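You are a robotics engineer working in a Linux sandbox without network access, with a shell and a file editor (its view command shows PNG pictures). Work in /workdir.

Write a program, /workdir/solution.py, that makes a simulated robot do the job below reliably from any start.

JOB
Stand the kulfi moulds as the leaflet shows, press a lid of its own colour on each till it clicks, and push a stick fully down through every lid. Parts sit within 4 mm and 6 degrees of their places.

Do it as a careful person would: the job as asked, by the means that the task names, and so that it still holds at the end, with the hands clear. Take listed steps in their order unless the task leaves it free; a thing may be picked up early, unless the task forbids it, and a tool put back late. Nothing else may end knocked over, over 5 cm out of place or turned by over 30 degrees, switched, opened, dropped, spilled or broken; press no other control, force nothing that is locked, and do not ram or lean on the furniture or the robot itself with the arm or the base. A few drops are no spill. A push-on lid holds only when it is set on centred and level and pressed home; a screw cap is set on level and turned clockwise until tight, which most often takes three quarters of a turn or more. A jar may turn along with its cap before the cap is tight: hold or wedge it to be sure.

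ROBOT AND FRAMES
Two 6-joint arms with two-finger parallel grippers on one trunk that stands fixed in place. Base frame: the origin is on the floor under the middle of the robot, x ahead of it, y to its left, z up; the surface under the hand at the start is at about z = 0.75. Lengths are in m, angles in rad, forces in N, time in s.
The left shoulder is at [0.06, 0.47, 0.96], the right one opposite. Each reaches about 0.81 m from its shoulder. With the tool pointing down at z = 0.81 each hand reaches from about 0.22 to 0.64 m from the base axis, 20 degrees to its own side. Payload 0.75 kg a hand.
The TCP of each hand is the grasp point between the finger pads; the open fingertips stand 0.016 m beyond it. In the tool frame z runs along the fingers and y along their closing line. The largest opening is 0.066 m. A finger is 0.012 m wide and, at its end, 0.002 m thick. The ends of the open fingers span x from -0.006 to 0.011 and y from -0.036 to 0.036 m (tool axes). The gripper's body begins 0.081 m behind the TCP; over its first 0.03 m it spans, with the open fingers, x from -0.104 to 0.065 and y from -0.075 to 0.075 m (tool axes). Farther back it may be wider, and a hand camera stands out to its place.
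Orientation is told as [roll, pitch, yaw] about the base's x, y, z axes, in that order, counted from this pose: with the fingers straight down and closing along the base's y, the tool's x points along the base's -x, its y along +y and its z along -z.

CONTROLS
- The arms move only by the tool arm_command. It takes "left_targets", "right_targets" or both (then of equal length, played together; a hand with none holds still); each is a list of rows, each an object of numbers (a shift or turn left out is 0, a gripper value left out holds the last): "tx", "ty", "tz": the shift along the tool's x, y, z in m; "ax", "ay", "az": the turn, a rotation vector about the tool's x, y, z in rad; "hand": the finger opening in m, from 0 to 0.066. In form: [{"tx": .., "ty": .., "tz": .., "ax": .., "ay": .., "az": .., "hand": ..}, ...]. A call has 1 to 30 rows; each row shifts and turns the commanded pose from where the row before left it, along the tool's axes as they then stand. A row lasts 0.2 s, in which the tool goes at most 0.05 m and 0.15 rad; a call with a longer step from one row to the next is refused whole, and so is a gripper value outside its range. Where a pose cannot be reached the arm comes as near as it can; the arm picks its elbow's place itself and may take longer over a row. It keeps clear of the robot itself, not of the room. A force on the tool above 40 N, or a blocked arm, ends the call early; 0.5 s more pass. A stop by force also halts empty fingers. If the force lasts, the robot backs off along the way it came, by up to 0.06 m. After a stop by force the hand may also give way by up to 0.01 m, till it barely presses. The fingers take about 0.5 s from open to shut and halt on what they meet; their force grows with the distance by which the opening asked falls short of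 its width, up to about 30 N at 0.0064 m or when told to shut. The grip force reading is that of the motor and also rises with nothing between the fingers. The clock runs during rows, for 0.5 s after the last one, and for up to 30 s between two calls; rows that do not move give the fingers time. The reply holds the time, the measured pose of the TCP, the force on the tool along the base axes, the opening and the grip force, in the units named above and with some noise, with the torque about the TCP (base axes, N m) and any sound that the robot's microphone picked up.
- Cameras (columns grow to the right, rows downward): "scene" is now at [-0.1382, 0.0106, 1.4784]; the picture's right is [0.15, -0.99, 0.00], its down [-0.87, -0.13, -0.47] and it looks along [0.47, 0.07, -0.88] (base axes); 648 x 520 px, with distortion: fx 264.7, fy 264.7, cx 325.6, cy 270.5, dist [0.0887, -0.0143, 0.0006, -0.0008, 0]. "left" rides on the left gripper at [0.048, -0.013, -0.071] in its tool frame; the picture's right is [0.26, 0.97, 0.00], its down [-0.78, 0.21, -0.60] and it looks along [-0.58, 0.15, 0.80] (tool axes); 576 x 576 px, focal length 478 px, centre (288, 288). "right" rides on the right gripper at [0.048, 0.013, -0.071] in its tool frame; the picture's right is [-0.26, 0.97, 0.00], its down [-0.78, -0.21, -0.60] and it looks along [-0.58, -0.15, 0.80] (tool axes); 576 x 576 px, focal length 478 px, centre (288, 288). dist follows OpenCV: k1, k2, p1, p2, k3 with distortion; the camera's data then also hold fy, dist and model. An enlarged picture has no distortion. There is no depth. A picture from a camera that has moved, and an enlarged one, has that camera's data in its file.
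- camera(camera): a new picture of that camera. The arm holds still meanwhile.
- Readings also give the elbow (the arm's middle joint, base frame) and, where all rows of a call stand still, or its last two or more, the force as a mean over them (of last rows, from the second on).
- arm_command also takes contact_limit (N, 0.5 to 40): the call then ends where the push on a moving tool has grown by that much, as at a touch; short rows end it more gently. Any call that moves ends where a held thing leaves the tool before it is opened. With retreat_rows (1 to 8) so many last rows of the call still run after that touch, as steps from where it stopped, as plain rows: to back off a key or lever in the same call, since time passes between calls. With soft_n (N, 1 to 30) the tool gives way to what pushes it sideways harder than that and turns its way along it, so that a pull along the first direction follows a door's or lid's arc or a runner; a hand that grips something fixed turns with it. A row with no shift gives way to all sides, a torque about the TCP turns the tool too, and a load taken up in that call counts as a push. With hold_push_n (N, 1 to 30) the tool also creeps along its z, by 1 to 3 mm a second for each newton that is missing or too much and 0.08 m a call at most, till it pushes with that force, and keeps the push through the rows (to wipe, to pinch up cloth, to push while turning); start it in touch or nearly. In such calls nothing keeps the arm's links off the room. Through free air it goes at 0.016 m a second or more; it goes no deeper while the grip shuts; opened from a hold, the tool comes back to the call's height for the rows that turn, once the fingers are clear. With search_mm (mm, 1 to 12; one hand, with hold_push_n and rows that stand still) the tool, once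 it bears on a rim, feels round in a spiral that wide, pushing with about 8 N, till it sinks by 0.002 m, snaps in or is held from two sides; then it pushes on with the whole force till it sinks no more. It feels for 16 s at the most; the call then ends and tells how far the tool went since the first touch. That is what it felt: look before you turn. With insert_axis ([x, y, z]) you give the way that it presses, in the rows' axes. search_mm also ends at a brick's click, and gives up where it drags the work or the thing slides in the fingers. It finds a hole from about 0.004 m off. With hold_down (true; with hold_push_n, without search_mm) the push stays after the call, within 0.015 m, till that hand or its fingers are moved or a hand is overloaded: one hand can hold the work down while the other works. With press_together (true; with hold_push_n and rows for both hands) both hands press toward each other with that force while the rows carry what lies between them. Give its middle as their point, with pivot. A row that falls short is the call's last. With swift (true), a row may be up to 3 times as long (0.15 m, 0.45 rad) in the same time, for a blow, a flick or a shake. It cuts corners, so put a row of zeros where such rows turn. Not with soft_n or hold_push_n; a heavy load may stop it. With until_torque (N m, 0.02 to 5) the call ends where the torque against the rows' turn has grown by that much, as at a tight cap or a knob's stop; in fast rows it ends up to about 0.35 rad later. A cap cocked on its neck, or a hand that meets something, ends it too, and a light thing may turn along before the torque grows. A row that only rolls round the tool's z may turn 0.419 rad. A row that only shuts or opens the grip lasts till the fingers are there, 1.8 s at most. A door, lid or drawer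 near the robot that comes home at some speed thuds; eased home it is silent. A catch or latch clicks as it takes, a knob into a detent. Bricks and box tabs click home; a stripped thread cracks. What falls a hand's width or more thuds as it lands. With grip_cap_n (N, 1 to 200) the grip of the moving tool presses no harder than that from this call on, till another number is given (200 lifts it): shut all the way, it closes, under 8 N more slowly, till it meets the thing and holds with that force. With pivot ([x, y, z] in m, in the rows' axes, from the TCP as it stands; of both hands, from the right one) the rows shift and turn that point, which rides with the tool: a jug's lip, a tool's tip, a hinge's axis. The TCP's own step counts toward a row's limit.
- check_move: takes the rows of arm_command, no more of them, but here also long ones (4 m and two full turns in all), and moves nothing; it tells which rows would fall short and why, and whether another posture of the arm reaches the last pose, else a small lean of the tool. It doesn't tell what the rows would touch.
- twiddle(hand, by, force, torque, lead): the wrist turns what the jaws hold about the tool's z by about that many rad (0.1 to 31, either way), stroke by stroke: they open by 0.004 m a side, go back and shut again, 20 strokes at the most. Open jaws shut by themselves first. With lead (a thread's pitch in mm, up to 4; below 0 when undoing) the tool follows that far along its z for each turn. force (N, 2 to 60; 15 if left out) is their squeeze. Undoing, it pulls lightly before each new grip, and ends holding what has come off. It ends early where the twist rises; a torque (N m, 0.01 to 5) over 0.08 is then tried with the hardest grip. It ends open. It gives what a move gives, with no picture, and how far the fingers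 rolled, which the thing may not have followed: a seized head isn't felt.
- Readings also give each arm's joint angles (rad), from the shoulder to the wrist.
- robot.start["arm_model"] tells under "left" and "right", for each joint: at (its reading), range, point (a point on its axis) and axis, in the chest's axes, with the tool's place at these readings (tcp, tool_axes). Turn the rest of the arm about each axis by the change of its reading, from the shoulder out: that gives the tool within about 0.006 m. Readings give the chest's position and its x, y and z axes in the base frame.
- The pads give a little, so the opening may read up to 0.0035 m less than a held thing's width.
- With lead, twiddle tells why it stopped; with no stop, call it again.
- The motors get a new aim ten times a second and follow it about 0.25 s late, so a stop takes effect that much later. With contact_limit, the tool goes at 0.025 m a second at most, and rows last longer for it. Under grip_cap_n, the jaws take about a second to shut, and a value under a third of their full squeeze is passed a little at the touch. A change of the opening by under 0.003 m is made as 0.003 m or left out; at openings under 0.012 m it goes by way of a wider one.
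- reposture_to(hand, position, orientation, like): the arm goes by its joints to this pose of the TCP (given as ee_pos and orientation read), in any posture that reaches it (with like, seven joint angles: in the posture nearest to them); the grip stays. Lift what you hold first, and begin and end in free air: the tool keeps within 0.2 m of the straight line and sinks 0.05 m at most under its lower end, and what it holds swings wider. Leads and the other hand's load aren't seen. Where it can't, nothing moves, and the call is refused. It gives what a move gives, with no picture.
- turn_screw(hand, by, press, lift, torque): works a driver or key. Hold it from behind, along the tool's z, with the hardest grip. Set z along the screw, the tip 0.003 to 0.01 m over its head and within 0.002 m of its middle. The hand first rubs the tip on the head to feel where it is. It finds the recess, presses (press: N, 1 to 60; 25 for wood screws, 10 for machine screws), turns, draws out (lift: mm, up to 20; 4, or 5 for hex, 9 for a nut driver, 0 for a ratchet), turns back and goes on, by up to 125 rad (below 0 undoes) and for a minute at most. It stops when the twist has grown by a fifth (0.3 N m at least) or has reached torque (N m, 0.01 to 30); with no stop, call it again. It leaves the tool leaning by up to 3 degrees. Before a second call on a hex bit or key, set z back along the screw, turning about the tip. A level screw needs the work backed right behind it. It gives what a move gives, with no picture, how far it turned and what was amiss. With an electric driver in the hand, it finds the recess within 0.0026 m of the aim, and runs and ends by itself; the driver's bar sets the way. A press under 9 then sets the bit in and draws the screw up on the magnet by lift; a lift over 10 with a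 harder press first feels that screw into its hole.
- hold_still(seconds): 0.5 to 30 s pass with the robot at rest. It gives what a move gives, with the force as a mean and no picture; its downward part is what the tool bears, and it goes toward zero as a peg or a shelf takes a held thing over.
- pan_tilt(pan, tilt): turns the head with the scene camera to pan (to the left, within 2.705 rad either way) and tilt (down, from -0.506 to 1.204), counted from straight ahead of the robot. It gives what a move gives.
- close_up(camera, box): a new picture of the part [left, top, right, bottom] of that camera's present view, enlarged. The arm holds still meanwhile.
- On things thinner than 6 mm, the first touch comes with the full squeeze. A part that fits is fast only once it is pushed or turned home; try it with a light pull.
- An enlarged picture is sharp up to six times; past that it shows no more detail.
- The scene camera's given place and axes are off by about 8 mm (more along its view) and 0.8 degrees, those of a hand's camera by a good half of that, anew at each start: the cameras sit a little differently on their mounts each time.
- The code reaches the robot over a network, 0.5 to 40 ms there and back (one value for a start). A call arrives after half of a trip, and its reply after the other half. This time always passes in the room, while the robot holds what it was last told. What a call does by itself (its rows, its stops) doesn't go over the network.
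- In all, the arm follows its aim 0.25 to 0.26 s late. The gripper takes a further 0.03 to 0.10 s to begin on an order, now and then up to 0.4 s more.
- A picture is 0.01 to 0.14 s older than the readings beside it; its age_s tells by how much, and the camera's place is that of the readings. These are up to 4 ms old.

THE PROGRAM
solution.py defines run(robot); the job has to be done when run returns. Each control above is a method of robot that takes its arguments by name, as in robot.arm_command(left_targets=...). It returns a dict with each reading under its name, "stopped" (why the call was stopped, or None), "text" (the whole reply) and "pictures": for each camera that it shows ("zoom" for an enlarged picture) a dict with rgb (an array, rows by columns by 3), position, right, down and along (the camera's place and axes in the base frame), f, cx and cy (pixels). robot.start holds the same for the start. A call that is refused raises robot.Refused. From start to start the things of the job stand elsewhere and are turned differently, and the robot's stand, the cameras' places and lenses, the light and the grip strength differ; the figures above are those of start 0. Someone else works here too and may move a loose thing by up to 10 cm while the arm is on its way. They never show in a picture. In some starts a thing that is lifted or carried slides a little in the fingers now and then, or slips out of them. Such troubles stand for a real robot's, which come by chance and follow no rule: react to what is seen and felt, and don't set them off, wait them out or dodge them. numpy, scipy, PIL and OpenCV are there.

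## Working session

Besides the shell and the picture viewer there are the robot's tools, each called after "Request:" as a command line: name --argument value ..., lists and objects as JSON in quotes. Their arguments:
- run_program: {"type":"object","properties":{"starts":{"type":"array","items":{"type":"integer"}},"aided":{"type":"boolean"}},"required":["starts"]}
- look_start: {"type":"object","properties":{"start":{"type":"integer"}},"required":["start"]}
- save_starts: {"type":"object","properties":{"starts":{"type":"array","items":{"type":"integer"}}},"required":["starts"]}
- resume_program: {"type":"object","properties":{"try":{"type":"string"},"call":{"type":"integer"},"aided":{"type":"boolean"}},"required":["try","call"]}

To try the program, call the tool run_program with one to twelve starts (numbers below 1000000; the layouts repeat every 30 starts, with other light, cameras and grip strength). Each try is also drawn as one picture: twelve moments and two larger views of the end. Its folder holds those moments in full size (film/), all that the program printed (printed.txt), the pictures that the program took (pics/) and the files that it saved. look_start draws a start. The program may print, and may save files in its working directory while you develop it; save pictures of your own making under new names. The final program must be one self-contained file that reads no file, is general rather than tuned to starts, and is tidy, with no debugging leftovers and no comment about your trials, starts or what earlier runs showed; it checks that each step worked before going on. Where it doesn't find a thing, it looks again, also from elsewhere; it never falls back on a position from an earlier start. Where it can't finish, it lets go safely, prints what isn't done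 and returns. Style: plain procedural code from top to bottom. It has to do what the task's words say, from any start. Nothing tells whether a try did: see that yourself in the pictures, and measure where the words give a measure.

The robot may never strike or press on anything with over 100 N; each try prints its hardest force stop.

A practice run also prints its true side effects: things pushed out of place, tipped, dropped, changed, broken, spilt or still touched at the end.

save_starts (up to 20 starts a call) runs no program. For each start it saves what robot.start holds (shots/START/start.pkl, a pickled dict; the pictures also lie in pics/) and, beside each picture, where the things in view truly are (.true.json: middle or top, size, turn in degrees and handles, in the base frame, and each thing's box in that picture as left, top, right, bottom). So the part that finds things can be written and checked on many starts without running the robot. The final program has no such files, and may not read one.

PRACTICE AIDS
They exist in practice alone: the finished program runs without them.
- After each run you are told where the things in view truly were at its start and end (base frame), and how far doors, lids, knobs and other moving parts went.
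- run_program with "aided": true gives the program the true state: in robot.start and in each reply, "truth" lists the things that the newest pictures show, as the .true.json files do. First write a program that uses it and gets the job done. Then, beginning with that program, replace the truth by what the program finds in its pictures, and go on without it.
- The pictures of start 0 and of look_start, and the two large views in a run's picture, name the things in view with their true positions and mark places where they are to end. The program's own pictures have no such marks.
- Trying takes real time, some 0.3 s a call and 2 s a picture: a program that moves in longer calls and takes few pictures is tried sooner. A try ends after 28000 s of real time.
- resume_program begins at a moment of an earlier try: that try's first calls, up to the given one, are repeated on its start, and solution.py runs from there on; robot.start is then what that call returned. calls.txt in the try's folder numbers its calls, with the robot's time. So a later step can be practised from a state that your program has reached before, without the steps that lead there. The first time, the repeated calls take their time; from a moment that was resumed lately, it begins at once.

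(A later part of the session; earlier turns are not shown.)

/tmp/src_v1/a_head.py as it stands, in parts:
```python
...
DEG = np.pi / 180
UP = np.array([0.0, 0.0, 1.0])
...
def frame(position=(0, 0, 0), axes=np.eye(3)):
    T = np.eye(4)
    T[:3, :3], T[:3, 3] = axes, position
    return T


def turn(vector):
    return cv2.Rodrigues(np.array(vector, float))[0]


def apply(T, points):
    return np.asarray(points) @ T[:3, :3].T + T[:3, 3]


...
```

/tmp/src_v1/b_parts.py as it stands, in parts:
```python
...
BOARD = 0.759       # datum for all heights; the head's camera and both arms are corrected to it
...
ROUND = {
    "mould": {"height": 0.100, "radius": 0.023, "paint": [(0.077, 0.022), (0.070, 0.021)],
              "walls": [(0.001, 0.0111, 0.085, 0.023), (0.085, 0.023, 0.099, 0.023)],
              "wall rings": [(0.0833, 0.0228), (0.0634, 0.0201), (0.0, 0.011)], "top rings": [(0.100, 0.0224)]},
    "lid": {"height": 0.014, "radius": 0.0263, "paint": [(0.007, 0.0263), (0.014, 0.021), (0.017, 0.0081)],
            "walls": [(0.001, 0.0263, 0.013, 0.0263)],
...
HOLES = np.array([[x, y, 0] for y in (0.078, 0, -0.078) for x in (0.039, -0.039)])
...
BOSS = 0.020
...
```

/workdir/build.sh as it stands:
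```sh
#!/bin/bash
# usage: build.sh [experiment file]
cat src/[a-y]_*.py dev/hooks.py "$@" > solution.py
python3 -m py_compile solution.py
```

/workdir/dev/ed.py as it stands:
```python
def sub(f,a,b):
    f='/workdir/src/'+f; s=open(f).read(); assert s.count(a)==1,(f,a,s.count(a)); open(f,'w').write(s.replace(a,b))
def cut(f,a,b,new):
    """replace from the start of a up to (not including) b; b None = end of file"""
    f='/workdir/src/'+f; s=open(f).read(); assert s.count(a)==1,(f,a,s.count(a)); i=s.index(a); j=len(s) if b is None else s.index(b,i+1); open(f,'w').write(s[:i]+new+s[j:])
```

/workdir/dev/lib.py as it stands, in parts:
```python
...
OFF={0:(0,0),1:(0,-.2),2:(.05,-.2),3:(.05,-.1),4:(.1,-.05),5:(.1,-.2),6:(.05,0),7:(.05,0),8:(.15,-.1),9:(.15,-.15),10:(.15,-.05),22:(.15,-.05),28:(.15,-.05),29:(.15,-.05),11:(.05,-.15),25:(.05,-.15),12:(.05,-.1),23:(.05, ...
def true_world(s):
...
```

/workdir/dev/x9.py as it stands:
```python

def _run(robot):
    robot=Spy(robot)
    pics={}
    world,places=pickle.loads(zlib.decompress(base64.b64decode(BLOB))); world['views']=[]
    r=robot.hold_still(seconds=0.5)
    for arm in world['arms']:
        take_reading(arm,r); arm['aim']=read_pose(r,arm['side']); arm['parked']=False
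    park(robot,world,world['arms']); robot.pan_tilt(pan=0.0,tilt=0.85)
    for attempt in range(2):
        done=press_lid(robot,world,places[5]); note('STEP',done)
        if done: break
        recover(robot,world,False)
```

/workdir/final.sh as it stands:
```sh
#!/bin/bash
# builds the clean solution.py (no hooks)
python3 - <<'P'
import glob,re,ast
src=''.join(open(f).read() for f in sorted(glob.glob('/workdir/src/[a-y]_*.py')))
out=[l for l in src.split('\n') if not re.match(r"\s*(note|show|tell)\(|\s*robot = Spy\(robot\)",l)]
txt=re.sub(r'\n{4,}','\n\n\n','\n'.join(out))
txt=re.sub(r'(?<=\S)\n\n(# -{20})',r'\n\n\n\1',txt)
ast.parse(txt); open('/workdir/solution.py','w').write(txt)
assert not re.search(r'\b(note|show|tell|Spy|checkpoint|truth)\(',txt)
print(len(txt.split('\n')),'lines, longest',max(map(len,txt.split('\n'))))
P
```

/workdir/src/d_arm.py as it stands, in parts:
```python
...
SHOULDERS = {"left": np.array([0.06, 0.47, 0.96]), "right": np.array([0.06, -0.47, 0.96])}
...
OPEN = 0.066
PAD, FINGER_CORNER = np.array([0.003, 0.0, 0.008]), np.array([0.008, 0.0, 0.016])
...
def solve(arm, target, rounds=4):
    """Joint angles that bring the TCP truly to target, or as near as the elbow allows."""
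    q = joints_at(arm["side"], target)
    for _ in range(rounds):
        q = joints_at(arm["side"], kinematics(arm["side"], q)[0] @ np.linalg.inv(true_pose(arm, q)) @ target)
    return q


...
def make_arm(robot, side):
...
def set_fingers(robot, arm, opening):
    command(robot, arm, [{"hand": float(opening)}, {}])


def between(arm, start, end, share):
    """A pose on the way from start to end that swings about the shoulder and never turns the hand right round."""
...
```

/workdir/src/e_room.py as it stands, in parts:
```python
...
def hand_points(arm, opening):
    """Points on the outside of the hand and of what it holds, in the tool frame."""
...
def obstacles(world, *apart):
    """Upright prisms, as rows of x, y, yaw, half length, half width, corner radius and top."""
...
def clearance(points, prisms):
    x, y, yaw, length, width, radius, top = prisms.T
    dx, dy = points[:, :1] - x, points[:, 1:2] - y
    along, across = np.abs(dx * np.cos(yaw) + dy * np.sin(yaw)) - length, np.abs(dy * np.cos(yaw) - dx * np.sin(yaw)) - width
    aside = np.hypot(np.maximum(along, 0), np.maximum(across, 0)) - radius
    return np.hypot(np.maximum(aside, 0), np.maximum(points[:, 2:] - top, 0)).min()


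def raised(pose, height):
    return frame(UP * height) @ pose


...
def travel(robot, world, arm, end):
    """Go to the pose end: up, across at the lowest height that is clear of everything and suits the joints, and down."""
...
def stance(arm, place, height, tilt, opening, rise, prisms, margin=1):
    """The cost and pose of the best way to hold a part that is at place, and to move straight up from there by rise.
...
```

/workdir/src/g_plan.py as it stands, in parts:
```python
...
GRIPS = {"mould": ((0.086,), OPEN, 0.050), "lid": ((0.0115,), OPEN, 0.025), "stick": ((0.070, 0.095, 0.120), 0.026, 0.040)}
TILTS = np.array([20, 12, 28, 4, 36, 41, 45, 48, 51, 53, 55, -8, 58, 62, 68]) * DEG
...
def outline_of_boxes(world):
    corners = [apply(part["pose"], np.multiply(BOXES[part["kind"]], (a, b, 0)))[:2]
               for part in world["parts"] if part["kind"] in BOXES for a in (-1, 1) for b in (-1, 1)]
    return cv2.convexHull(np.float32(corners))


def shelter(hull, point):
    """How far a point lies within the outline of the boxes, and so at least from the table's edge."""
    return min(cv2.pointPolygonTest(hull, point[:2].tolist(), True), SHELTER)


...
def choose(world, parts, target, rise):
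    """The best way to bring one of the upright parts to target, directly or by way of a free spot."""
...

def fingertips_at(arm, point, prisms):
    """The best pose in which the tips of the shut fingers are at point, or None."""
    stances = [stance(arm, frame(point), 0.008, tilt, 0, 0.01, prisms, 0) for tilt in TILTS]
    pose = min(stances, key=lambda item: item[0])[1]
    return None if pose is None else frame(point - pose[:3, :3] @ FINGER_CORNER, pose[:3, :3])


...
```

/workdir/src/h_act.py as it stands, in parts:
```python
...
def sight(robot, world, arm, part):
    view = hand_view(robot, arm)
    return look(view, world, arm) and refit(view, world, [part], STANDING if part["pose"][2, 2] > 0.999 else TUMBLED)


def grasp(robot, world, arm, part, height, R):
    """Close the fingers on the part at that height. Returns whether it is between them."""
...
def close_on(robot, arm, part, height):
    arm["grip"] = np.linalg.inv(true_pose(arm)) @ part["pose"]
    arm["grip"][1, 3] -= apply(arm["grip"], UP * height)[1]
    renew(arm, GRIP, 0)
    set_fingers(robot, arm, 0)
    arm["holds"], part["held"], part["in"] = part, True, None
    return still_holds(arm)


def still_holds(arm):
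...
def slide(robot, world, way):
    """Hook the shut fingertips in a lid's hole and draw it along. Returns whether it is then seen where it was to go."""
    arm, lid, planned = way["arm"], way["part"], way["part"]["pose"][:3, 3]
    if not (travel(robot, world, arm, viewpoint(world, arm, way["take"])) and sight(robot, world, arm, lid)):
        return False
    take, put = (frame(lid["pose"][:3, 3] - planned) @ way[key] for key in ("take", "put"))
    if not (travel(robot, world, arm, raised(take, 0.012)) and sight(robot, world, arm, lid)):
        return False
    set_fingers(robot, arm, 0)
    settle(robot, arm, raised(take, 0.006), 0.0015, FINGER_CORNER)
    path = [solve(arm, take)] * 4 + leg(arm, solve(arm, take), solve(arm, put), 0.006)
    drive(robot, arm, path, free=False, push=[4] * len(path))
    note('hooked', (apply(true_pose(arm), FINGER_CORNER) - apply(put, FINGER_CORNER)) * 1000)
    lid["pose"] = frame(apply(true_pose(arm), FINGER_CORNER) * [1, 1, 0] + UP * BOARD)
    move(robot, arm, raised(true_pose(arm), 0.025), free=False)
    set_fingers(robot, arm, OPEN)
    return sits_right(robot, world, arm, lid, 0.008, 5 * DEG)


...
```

```bash
cd /workdir; grep -v "confirm\|scan\|colour\|refit mould\|refit rack" runs/034_start158/log.txt | cut -c1-300
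```

```text
[4] PLAN lid pink right 58 None 8 [ 1.1 -2.0  6.1  9.7  3.4 -12.2] False True
[6] look r 127 0.811 [-0.4 4.2 -0.6 3.2 12.2 6.3] [0.4 0.9 0.3]
[6] refit lid 127 0.811 [ 0.2 -0.0 -0.1 -0.4 0.7 0.0]
[8] look r 113 0.9469 [ 0.5 -0.0 0.3 0.5 -5.7 0.2] [0.4 0.2 0.1]
[8] refit lid 113 0.9469 [-0.0 0.0 -0.0 -0.0 -0.1 0.0]
[11] settle True 2 [-0.3 1.2 -0.6]
[13] hooked [-0.6 1.9 -3.2]
[16] look r 111 0.8919 [-2.9 1.4 0.0 -4.3 1.0 -0.4] [0.3 0.2 0.2]
[16] refit lid 111 0.8919 [-0.0 0.0 0.1 -1.4 -0.1 0.0]
[16] sits [-0.0 0.0 0.1] 0.08309
[16] TRUTH yellow kulfi lid est-true [ 87.8 -251.3 -90.9] base None tilt 0 est tilt 0.08309 [0.85, 0.87]
[16] PLAN lid pink right 36 0.0115 2.57 [ 2.0 -2.8 6.4 -0.9 6.1 0.1] False None
[18] look r 127 0.8819 [-0.6 0.2 0.3 -4.6 -3.4 0.1] [0.3 0.6 0.3]
[18] refit lid 127 0.8819 [-0.0 0.0 0.1 -0.5 -0.3 -0.0]
[20] look r 122 0.9672 [ 0.7 0.0 0.9 -3.5 -3.8 0.2] [0.3 0.1 0.1]
[20] refit lid 122 0.9672 [-0.0 0.0 0.0 -0.3 -0.5 0.0]
[22] settle True 2 [ 0.1 -0.4 -1.2]
[25] held True 102 0.9804 [ 0.5 -0.1 0.7 1.5 -6.9 0.1] [0.2 0.1 0.1]
[28] look r 273 0.8059 [ -2.6 -6.3 -1.2 -17.9  7.8  5.4] [0.2 0.2 0.2]
[28] held True 102 0.9902 [ 0.0 0.0 -0.0 0.1 -0.2 -0.1] [0.1 0.1 0.1]
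[28] held False 43 0.6279 [-0.0 -0.0 0.0 -0.1 0.2 -0.0] [0.2 0.2 0.2]
[28] hover 0 [ 0.2 4.3 16.6] grip [-0.8 -0.2 -0.3 -0.1 -7.1 0.1]
[28] TRUTH yellow kulfi lid est-true [ -1.6 -69.1 40.5] base [-2.7 4.6 -0.1] tilt 0 est tilt 0.3548 [0.85, 0.87]
[30] settle True 2 [-0.6 0.1 -0.1]
[32] look r 375 0.712 [-0.1 -0.3 0.3 -1.1 -0.9 0.4] [0.2 0.2 0.2]
[32] held True 102 0.9804 [-0.0 -0.0 -0.0 -0.4 -0.1 -0.5] [0.1 0.1 0.1]
[32] held False 27 0.2963 [-0.0 0.0 -0.0 -0.0 -0.1 -0.0] [0.2 0.2 0.2]
[32] hover 1 [-0.6 0.5 0.3] grip [-0.8 -0.2 -0.3 0.4 -6.8 0.4]
[32] TRUTH yellow kulfi lid est-true [ -2.7 -73.3 23.3] base [-3.1 4.3 -1.0] tilt 0 est tilt 0.05552 [0.85, 0.87]
[33] lower [1.7 0.4 0.3]
[34] lower [2.4 1.4 4.0]
[38] look r 667 0.6852 [ 0.1 0.0 -0.3 -0.5 0.4 0.8] [0.2 0.2 0.1]
[38] refit lid 118 0.8729 [ 0.3 0.4 1.9 6.2 -3.6 -0.0]
[38] sits [0.3 0.4 1.9] 0.4081
[38] TRUTH yellow kulfi lid est-true [ -1.8 -73.3  0.9] base None tilt 0 est tilt 0.4081 [0.85, 0.87]
[42] settle True 3 [0.8 0.4 2.3]
[43] press 6 [ -0.4  0.1  6.3 -7.2 -11.4  9.4]
[44]   >> None ['heard: snap']
[44] press 14 [ -1.8 -1.3  6.2 -29.9 -14.5 26.0]
[47] STEP True
```

```bash
cd /workdir/dev && cat > t22.py <<'E'
from lib import *
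class Rb: pass
rb=Rb(); rb.start=pickle.load(open(f'/workdir/shots/0/start.pkl','rb'))
arms=[make_arm(rb,h) for h in SHOULDERS]
for s in map(int,sys.argv[1:]):
    W=true_world(s); o=np.array(OFF[s]); lids=np.array([p['pose'][:2,3] for p in W if p['kind']=='lid']); W=[p for p in W if p['kind']!='lid']
    for p,h in zip([p for p in W if p['kind']=='mould'],HOLES): p['pose']=W[-1]['pose']@frame(h+UP*.003)
    world={'parts':W,'arms':arms,'rack':W[-1]}; prisms=obstacles(world); print(s,o)
    for x in np.arange(.67,.32,-.02):
        row=''
        for y in np.arange(-.09,-.38,-.02):
            p=np.r_[x+o[0],y+o[1],BOARD]
            if np.linalg.norm(lids-p[:2],axis=1).min()>.1: row+='   '; continue
            if clearance(p[None],prisms)<.029: row+='  #'; continue
            c=min(stance(a,frame(p),.0115,t,OPEN,.025,prisms)[0] for a in arms[1:] for t in TILTS)
            if c==np.inf: c=min(stance(arms[0],frame(p),.0115,t,OPEN,.025,prisms)[0] for t in TILTS)
            row+='%3.0f'%min(c,99) if c<np.inf else '  h' if fingertips_at(arms[1],p+UP*BOSS,prisms) is not None else '  X'
        print('%.2f'%(x+o[0]),row,flush=True)
E
(python3 t22.py 0 8 5 > /tmp/a.txt & python3 t22.py 10 14 3 > /tmp/b.txt; wait); cat /tmp/a.txt /tmp/b.txt
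```

```text
0 [0 0]
0.67               1  0  0     0  0  0            
0.65         #  1  1  0  0  0  0  0  0  0  0      
0.63      #  #  1  0  0  0  0  0  0  0  0  0  0   
0.61      h  6  1  0  0  0  0  0  0  0  0  0  0   
0.59      h 10  2  1  0  0  0  0  0  0  0  0  0  0
0.57      #  #  2  1  0  0  0  0  0  0  0  0  0  0
0.55      #  #  #  1  0  0  0  0  0  0  0  0  0   
0.53      #  #  #  1  0  0  0  0  0  0  0  0  0   
0.51      #  #  #  1  0  0  0  0  0  0  0  0  0  0
0.49      #  #  #  1  0  0  0  0  0  0  0  0  0  0
0.47      #  #  #  1  0  0  0  0  0  0  0  0  0   
0.45      #  #  #  1  0  0  0  0  0  0  0  0  0   
0.43      #  #  #  1  1  0  0  0  0  0  0  0  0  0
0.41      #  #  #  5  4  0  0  0  0  0  0  0  0  0
0.39      #  #  #  h  8  4  4  4  4  2  1  0  0   
0.37      #  #  #  #  #  #  #  #  #  #  #  #  1   
0.35         #  #  #  #  #  #  #  #  #  #  #      
0.33            #  #  #  #  #  #  #  #  #         
8 [ 0.15 -0.1 ]
0.82               X  X  X     X  X  X            
0.80         #  X  X  X  X  h  h  h  h  h  h      
0.78      #  #  X  h  h  h 12  6  5  4  3  3  3   
0.76      X  h  h  9  4  3  2  2  1  1  1  1  1   
0.74      X  h  h  5  1  1  1  0  0  0  0  0  0  0
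0.72      #  #  h  3  1  0  0  0  0  0  0  0  0  0
0.70      #  #  #  3  1  0  0  0  0  0  0  0  0   
0.68      #  #  #  1  0  0  0  0  0  0  0  0  0   
0.66      #  #  #  1  0  0  0  0  0  0  0  0  0  0
0.64      #  #  #  1  0  0  0  0  0  0  0  0  0  0
0.62      #  #  #  1  0  0  0  0  0  0  0  0  0   
0.60      #  #  #  1  0  0  0  0  0  0  0  0  0   
0.58      #  #  #  2  2  0  0  0  0  0  0  0  0  0
0.56      #  #  #  8  6  0  0  0  0  0  0  0  0  0
0.54      #  #  #  h  h  4  4  4  3  1  1  0  0   
0.52      #  #  #  #  #  #  #  #  #  #  #  #  0   
0.50         #  #  #  #  #  #  #  #  #  #  #      
0.48            #  #  #  #  #  #  #  #  #         
5 [ 0.1 -0.2]
0.77               5  2  2     2  2  2            
0.75         #  5  2  1  1  0  0  0  0  0  1      
0.73      #  #  6  0  0  0  0  0  0  0  0  0  0   
0.71      h  h  4  1  0  0  0  0  0  0  0  0  0   
0.69      h  h  h  2  0  0  0  0  0  0  0  0  0  0
0.67      #  #  h  2  1  0  0  0  0  0  0  0  0  0
0.65      #  #  #  1  1  0  0  0  0  0  0  0  0   
0.63      #  #  #  1  1  0  0  0  0  0  0  0  0   
0.61      #  #  #  1  1  0  0  0  0  0  0  0  0  0
0.59      #  #  #  2  1  0  0  0  0  0  0  0  0  0
0.57      #  #  #  2  1  0  0  0  0  0  0  0  0   
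0.55      #  #  #  2  1  0  0  0  0  0  0  0  0   
0.53      #  #  #  2  2  0  0  0  0  0  0  0  0  0
0.51      #  #  #  7  5  0  0  0  0  0  0  0  0  0
0.49      #  #  #  h  h  4  4  4  2  1  0  0  0   
0.47      #  #  #  #  #  #  #  #  #  #  #  #  0   
0.45         #  #  #  #  #  #  #  #  #  #  #      
0.43            #  #  #  #  #  #  #  #  #         
10 [ 0.15 -0.05]
0.82               X  X  X     X  X  X            
0.80         #  X  X  X  X  X  X  h  h  h  h      
0.78      #  #  X  X  h  h  h  h 17 12  5  4  4   
0.76      X  X  h  h  h  6  4  3  2  2  1  1  1   
0.74      X  X  h 11  3  2  1  1  1  1  0  0  0  0
0.72      #  #  h  4  1  1  0  0  0  0  0  0  0  0
0.70      #  #  #  3  0  0  0  0  0  0  0  0  0   
0.68      #  #  #  2  0  0  0  0  0  0  0  0  0   
0.66      #  #  #  1  0  0  0  0  0  0  0  0  0  0
0.64      #  #  #  1  0  0  0  0  0  0  0  0  0  0
0.62      #  #  #  1  0  0  0  0  0  0  0  0  0   
0.60      #  #  #  1  0  0  0  0  0  0  0  0  0   
0.58      #  #  #  2  2  0  0  0  0  0  0  0  0  0
0.56      #  #  #  9  7  1  0  0  0  0  0  0  0  0
0.54      #  #  #  h  h  4  3  4  3  2  1  0  0   
0.52      #  #  #  #  #  #  #  #  #  #  #  #  1   
0.50         #  #  #  #  #  #  #  #  #  #  #      
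0.48            #  #  #  #  #  #  #  #  #         
14 [0.1 0. ]
0.77               X  X  X     h  h 12            
0.75         #  X  h  h  h  6  4  3  2  1  1      
0.73      #  #  h 28  5  3  2  1  1  1  0  0  0   
0.71      X  h 10  3  1  1  1  0  0  0  0  0  0   
0.69      h  h  h  2  0  0  0  0  0  0  0  0  0  0
0.67      #  #  h  2  0  0  0  0  0  0  0  0  0  0
0.65      #  #  #  1  0  0  0  0  0  0  0  0  0   
0.63      #  #  #  1  0  0  0  0  0  0  0  0  0   
0.61      #  #  #  1  0  0  0  0  0  0  0  0  0  0
0.59      #  #  #  1  0  0  0  0  0  0  0  0  0  0
0.57      #  #  #  1  0  0  0  0  0  0  0  0  0   
0.55      #  #  #  1  0  0  0  0  0  0  0  0  0   
0.53      #  #  #  2  1  0  0  0  0  0  0  0  0  0
0.51      #  #  #  4  4  0  0  0  0  0  0  0  0  0
0.49      #  #  #  h 12  4  4  5  3  1  1  0  0   
0.47      #  #  #  #  #  #  #  #  #  #  #  #  1   
0.45         #  #  #  #  #  #  #  #  #  #  #      
0.43            #  #  #  #  #  #  #  #  #         
3 [ 0.05 -0.1 ]
0.72               1  0  0     0  0  0            
0.70         #  1  1  0  0  0  0  0  0  0  0      
0.68      #  #  1  0  0  0  0  0  0  0  0  0  0   
0.66      h  6  2  0  0  0  0  0  0  0  0  0  0   
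0.64      h  h  3  1  0  0  0  0  0  0  0  0  0  0
0.62      #  #  5  1  0  0  0  0  0  0  0  0  0  0
0.60      #  #  #  1  0  0  0  0  0  0  0  0  0   
0.58      #  #  #  1  0  0  0  0  0  0  0  0  0   
0.56      #  #  #  1  0  0  0  0  0  0  0  0  0  0
0.54      #  #  #  1  0  0  0  0  0  0  0  0  0  0
0.52      #  #  #  1  0  0  0  0  0  0  0  0  0   
0.50      #  #  #  1  1  0  0  0  0  0  0  0  0   
0.48      #  #  #  2  2  0  0  0  0  0  0  0  0  0
0.46      #  #  #  6  4  0  0  0  0  0  0  0  0  0
0.44      #  #  #  h  h  4  4  4  4  1  1  0  0   
0.42      #  #  #  #  #  #  #  #  #  #  #  #  0   
0.40         #  #  #  #  #  #  #  #  #  #  #      
0.38            #  #  #  #  #  #  #  #  #         
```

```bash
cd /workdir/dev && python3 - <<'E'
from ed import *
cut('g_plan.py','def fingertips_at(',None,'''def easiest(arm, point, opening, prisms):
    """The cost and pose of the easiest stance, at any tilt, with the pads at point."""
    return min((stance(arm, frame(point), 0, tilt, opening, 0.01, prisms, 0) for tilt in TILTS), key=lambda item: item[0])


def hooked_in(arm, foot, prisms):
    """The best pose with the tips of the shut fingers in the hole of a lid at foot, or None."""
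    pose = easiest(arm, foot + UP * (BOSS + PAD[2]), 0, prisms)[1]
    return None if pose is None else frame(foot + UP * BOSS - pose[:3, :3] @ FINGER_CORNER, pose[:3, :3])


def choose_sliding(world, lid):
    """The best way to draw a lid over the board, by its hole, to where it is easier to grasp."""
    place, prisms, hull, best = lid["pose"][:3, 3], obstacles(world, lid), outline_of_boxes(world), {"cost": np.inf}
    arm = min(world["arms"], key=lambda arm: np.linalg.norm(place - SHOULDERS[arm["side"]]))
    take, grip = hooked_in(arm, place, prisms), UP * GRIPS["lid"][0][0]
    if take is None or place[2] > BOARD + 0.005:
        return best
    worthwhile = easiest(arm, place + grip, OPEN, prisms)[0] - 3
    for end in (place + turn(UP * angle) @ [0.05, 0, 0] for angle in np.arange(0, 360, 30) * DEG):
        if clearance(np.linspace(place, end, 4)[1:], prisms) > ROUND["lid"]["radius"] + 0.003 \\
                and shelter(hull, end) > min(shelter(hull, place), -0.04):
            cost, put = easiest(arm, end + grip, OPEN, prisms)[0], hooked_in(arm, end, prisms)
            if cost < min(worthwhile, best["cost"]) and put is not None \\
                    and clearance(apply(between(arm, take, put, 0.5), hand_points(arm, 0)), prisms) > 0.003:
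                best = {"cost": cost, "arm": arm, "part": lid, "take": take, "put": put, "slide": True}
    return best
''')
sub('h_act.py','''    take, put = (frame(lid["pose"][:3, 3] - planned) @ way[key] for key in ("take", "put"))
    if not (travel(robot, world, arm, raised(take, 0.012)) and sight(robot, world, arm, lid)):
        return False
    set_fingers(robot, arm, 0)
''','''    set_fingers(robot, arm, 0)
    take, put = (frame(lid["pose"][:3, 3] - planned) @ way[key] for key in ("take", "put"))
    if not (travel(robot, world, arm, raised(take, 0.012)) and sight(robot, world, arm, lid)):
        return False
''')
E
cat > t23.py <<'E'
from lib import *
class Rb: pass
rb=Rb(); rb.start=pickle.load(open(f'/workdir/shots/0/start.pkl','rb'))
arms=[make_arm(rb,h) for h in SHOULDERS]
for s,x,y in ((8,.64,-.247),(8,.65,-.33),(8,.63,-.17),(8,.59,-.13),(8,.57,-.13),(8,.39,-.15),(10,.63,-.21),(10,.61,-.13),(0,.59,-.11),(14,.65,-.15),(5,.59,-.11),(8,.5,-.25)):
    W=true_world(s); o=np.r_[OFF[s],0]; W=[p for p in W if p['kind']!='lid']
    for p,h in zip([p for p in W if p['kind']=='mould'],HOLES): p['pose']=W[-1]['pose']@frame(h+UP*.003)
    lid={'kind':'lid','colour':'pink','pose':frame(o+[x,y,BOARD])}
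    world={'parts':W+[lid],'arms':arms,'rack':W[-1]}; t0=time.time(); w=choose_sliding(world,lid)
    if w['cost']==np.inf: print(s,x,y,'none'); continue
    a=w['arm']; e=apply(w['put'],FINGER_CORNER); lid['pose']=frame([*e[:2],BOARD]); t1=time.time()-t0
    print(s,x,y,'->',e[:2]-o[:2],'cost %.1f'%w['cost'],solve(a,w['take']).round(2),solve(a,w['put']).round(2),'then %.1f'%choose(world,[lid],W[-1]['pose']@frame(HOLES[5]+UP*.095),.025)['cost'],'%.1fs'%t1,flush=True)
E
python3 t23.py
```

```text
8 0.64 -0.247 -> [ 0.59  -0.247] cost 0.5 [ 0.2  -0.22  0.58 -0.36  0.35  0.44] [ 0.18 -0.34  0.68 -0.    0.59  0.  ] then 2.7 2.2s
8 0.65 -0.33 -> [ 0.6  -0.33] cost 0.5 [ 0.02 -0.22  0.57  0.36  0.35 -0.44] [ 0.06 -0.34  0.68 -0.    0.59  0.  ] then 2.7 2.4s
8 0.63 -0.17 -> [ 0.5867 -0.195 ] cost 0.9 [ 0.19 -0.19  0.59  1.02  0.34 -1.18] [ 0.19 -0.32  0.7   0.41  0.54 -0.61] then 4.2 2.4s
8 0.59 -0.13 -> [ 0.565  -0.1733] cost 1.9 [ 0.18 -0.21  0.63  1.19  0.61 -1.52] [ 0.24 -0.35  0.71  0.32  0.63 -0.52] then 5.8 1.2s
8 0.57 -0.13 -> [ 0.57 -0.18] cost 1.1 [ 0.22 -0.25  0.58  0.73  0.7  -1.09] [ 0.25 -0.35  0.72  0.16  0.59 -0.25] then 5.1 1.1s
8 0.39 -0.15 -> [ 0.4333 -0.175 ] cost 1.8 [ 0.16 -0.39  0.88  0.76  1.41 -2.1 ] [ 0.34 -0.58  1.05  0.07  0.9  -0.32] then 1.9 0.5s
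10 0.63 -0.21 -> [ 0.5867 -0.235 ] cost 1.1 [ 0.25 -0.18  0.52  0.39  0.34 -0.46] [ 0.24 -0.33  0.72  0.21  0.49 -0.3 ] then 3.5 2.3s
10 0.61 -0.13 none
0 0.59 -0.11 -> [ 0.615  -0.1533] cost 0.9 [ 0.44 -0.38  0.77  0.66  0.89 -1.28] [ 0.41 -0.47  0.95  0.61  0.65 -1.05] then 2.9 0.8s
14 0.65 -0.15 none
5 0.59 -0.11 -> [ 0.615  -0.1533] cost 2.7 [ 0.01 -0.35  0.93  1.3   0.85 -1.89] [ 0.07 -0.37  0.75  0.54  0.74 -0.95] then 6.9 0.7s
8 0.5 -0.25 none
```

```bash
cd /workdir && ./build.sh /tmp/blob.py dev/x9.py
```

```text
(no output)
```

Request:
resume_program --try "027_start158" --call 463 --aided true

```text
start 158: the program ran to its end; ended at 797 s after 43 calls; force stops 0; side effects: none; picture: runs/035_start158/film.png
truly, at the start (base frame, m): green kulfi mould middle [0.625, 0.25, 0.809], turned -90.0 degrees; bamboo stick middle [0.48, -0.185, 0.832], turned -90.0 degrees; green kulfi mould middle [0.545, 0.175, 0.809], turned -90.0 degrees; bamboo stick middle [0.48, -0.225, 0.832], turned -90.0 degrees; yellow kulfi mould middle [0.545, 0.325, 0.809], turned -90.0 degrees; bamboo stick middle [0.48, -0.265, 0.832], turned -90.0 degrees; yellow kulfi mould middle [0.625, 0.175, 0.809], turned -90.0 degrees; bamboo stick middle [0.48, -0.305, 0.832], turned -90.0 degrees; pink kulfi mould middle [0.625, 0.325, 0.809], turned -90.0 degrees; bamboo stick middle [0.48, -0.345, 0.832], turned -90.0 degrees; pink kulfi mould middle [0.545, 0.25, 0.809], turned -90.0 degrees; bamboo stick middle [0.48, -0.385, 0.832], turned -90.0 degrees; green kulfi lid middle [0.645, -0.29, 0.769], turned 0.0 degrees; green kulfi lid middle [0.645, -0.372, 0.769], turned 0.0 degrees; yellow kulfi lid middle [0.723, -0.372, 0.769], turned 0.0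 degrees; yellow kulfi lid middle [0.567, -0.372, 0.769], turned -90.0 degrees
truly, at the end (base frame, m): green kulfi mould middle [0.572, -0.025, 0.812], turned -56.0 degrees; bamboo stick middle [0.48, -0.185, 0.832], turned -90.0 degrees; green kulfi mould middle [0.652, -0.025, 0.812], turned -88.0 degrees; bamboo stick middle [0.48, -0.225, 0.832], turned -90.0 degrees; yellow kulfi mould middle [0.574, -0.103, 0.812], turned -106.0 degrees; bamboo stick middle [0.48, -0.265, 0.832], turned -90.0 degrees; yellow kulfi mould middle [0.652, -0.103, 0.812], turned -135.0 degrees; bamboo stick middle [0.48, -0.305, 0.832], turned -90.0 degrees; pink kulfi mould middle [0.575, -0.181, 0.812], turned -144.0 degrees; bamboo stick middle [0.48, -0.345, 0.832], turned -90.0 degrees; pink kulfi mould middle [0.653, -0.181, 0.812], turned -138.0 degrees; bamboo stick middle [0.48, -0.385, 0.832], turned -90.0 degrees; green kulfi lid middle [0.572, -0.025, 0.86], turned 9.0 degrees; green kulfi lid middle [0.652, -0.025, 0.86], turned -48.0 degrees; yellow kulfi lid middle [0.652, -0.103, 0.86], turned 0.0 degrees; yellow kulfi lid middle [0.574, -0.103, 0.86], turned 174.0 degrees
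```

```bash
cd /workdir; grep "PLAN\|STEP\|hooked\|sits\|>>\|settle" runs/035_start158/log.txt | cut -c1-200; ./final.sh; diff /tmp/final_v1.py solution.py; python3 -m pyflakes solution.py 2>&1 | head
```

```text
[4] PLAN lid pink right 58 None 0.6314 [ 1.1 -2.0  6.1  9.7  3.4 -12.2] False True
[10] settle True 1 [ 0.1 0.7 -0.3]
[12] hooked [-2.3 -0.8 -3.6]
[15] sits [-0.0 0.0 0.1] 0.1003
[15] PLAN lid pink right 36 0.0115 2.285 [ 2.1 -2.9 6.6 -0.9 6.0 0.1] False None
[22] settle True 3 [-0.4 0.8 -1.1]
[31] settle True 3 [-0.5 -0.1 0.2]
[36]   >> None ['heard: snap']
[39] sits [0.8 0.7 1.9] 0.3948
[41] settle True 1 [ 0.9 -0.2 2.3]
[43] STEP True
1651 lines, longest 127
345c345,346
< JOINT_RANGES = np.array([[-2.0, -3.0, 0.27, -2.6, 0.2, -2.9], [2.0, 0.2, 2.75, 2.6, 2.15, 2.9]])
---
> JOINT_RANGES = np.array([[-2.0, -3.0, 0.27, -2.6, 0.2, -2.9], [2.0, -0.15, 2.75, 2.6, 2.15, 2.9]])
> EASY_SLACK = np.array([0.18, 0.10, 0.18, 0.18, 0.18, 0.18])
349c350
< PAD = np.array([0.003, 0.0, 0.008])
---
> PAD, FINGER_CORNER = np.array([0.003, 0.0, 0.008]), np.array([0.008, 0.0, 0.016])
635c636
<             + np.sum((np.maximum(0, 0.18 - slack) / 0.04) ** 2))
---
>             + np.sum((np.maximum(0, EASY_SLACK - slack) / 0.04) ** 2))
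1185a1187,1215
> def easiest(arm, point, opening, prisms):
>     """The cost and pose of the easiest stance, at any tilt, with the pads at point."""
>     return min((stance(arm, frame(point), 0, tilt, opening, 0.01, prisms, 0) for tilt in TILTS), key=lambda item: item[0])
> 
> 
> def hooked_in(arm, foot, prisms):
>     """The best pose with the tips of the shut fingers in the hole of a lid at foot, or None."""
>     pose = easiest(arm, foot + UP * (BOSS + PAD[2]), 0, prisms)[1]
>     return None if pose is None else frame(foot + UP * BOSS - pose[:3, :3] @ FINGER_CORNER, pose[:3, :3])
> 
> 
> def choose_sliding(world, lid):
>     """The best way to draw a lid over the board, by its hole, to where it is easier to grasp."""
>     place, prisms, hull, best = lid["pose"][:3, 3], obstacles(world, lid), outline_of_boxes(world), {"cost": np.inf}
>     arm = min(world["arms"], key=lambda arm: np.linalg.norm(place - SHOULDERS[arm["side"]]))
>     take, grip = hooked_in(arm, place, prisms), UP * GRIPS["lid"][0][0]
>     if take is None or place[2] > BOARD + 0.005:
>         return best
>     worthwhile = easiest(arm, place + grip, OPEN, prisms)[0] - 3
>     for end in (place + turn(UP * angle) @ [0.05, 0, 0] for angle in np.arange(0, 360, 30) * DEG):
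>         if clearance(np.linspace(place, end, 4)[1:], prisms) > ROUND["lid"]["radius"] + 0.003 \
>                 and shelter(hull, end) > min(shelter(hull, place), -0.04):
>             cost, put = easiest(arm, end + grip, OPEN, prisms)[0], hooked_in(arm, end, prisms)
>             if cost < min(worthwhile, best["cost"]) and put is not None \
>                     and clearance(apply(between(arm, take, put, 0.5), hand_points(arm, 0)), prisms) > 0.003:
>                 best = {"cost": cost, "arm": arm, "part": lid, "take": take, "put": put, "slide": True}
>     return best
> 
> 
1389a1420,1437
> def slide(robot, world, way):
>     """Hook the shut fingertips in a lid's hole and draw it along. Returns whether it is then seen where it was to go."""
>     arm, lid, planned = way["arm"], way["part"], way["part"]["pose"][:3, 3]
>     if not (travel(robot, world, arm, viewpoint(world, arm, way["take"])) and sight(robot, world, arm, lid)):
>         return False
>     set_fingers(robot, arm, 0)
>     take, put = (frame(lid["pose"][:3, 3] - planned) @ way[key] for key in ("take", "put"))
>     if not (travel(robot, world, arm, raised(take, 0.012)) and sight(robot, world, arm, lid)):
>         return False
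>     settle(robot, arm, raised(take, 0.006), 0.0015, FINGER_CORNER)
>     path = [solve(arm, take)] * 4 + leg(arm, solve(arm, take), solve(arm, put), 0.006)
>     drive(robot, arm, path, free=False, push=[4] * len(path))
>     lid["pose"] = frame(apply(true_pose(arm), FINGER_CORNER) * [1, 1, 0] + UP * BOARD)
>     move(robot, arm, raised(true_pose(arm), 0.025), free=False)
>     set_fingers(robot, arm, OPEN)
>     return sits_right(robot, world, arm, lid, 0.008, 5 * DEG)
> 
> 
1391c1439,1441
<     """Pick the part up, and set it down if the way has a stop."""
---
>     """Slide the part, or pick it up and set it down if the way has a stop."""
>     if "slide" in way:
>         return slide(robot, world, way)
1418a1469,1470
>         if way["cost"] == np.inf and kind == "lid":
>             way = cheapest(choose_sliding(world, part) for part in parts)
1443d1494
< FINGER_CORNER = np.array([0.008, 0.0, 0.016])
python3.13: No module named pyflakes
```

```bash
cd /workdir && cp solution.py /tmp/final_v2.py && rm -rf /tmp/src_v2 && cp -r src /tmp/src_v2 && python3 -c "import solution" && echo ok
```

```text
ok
```

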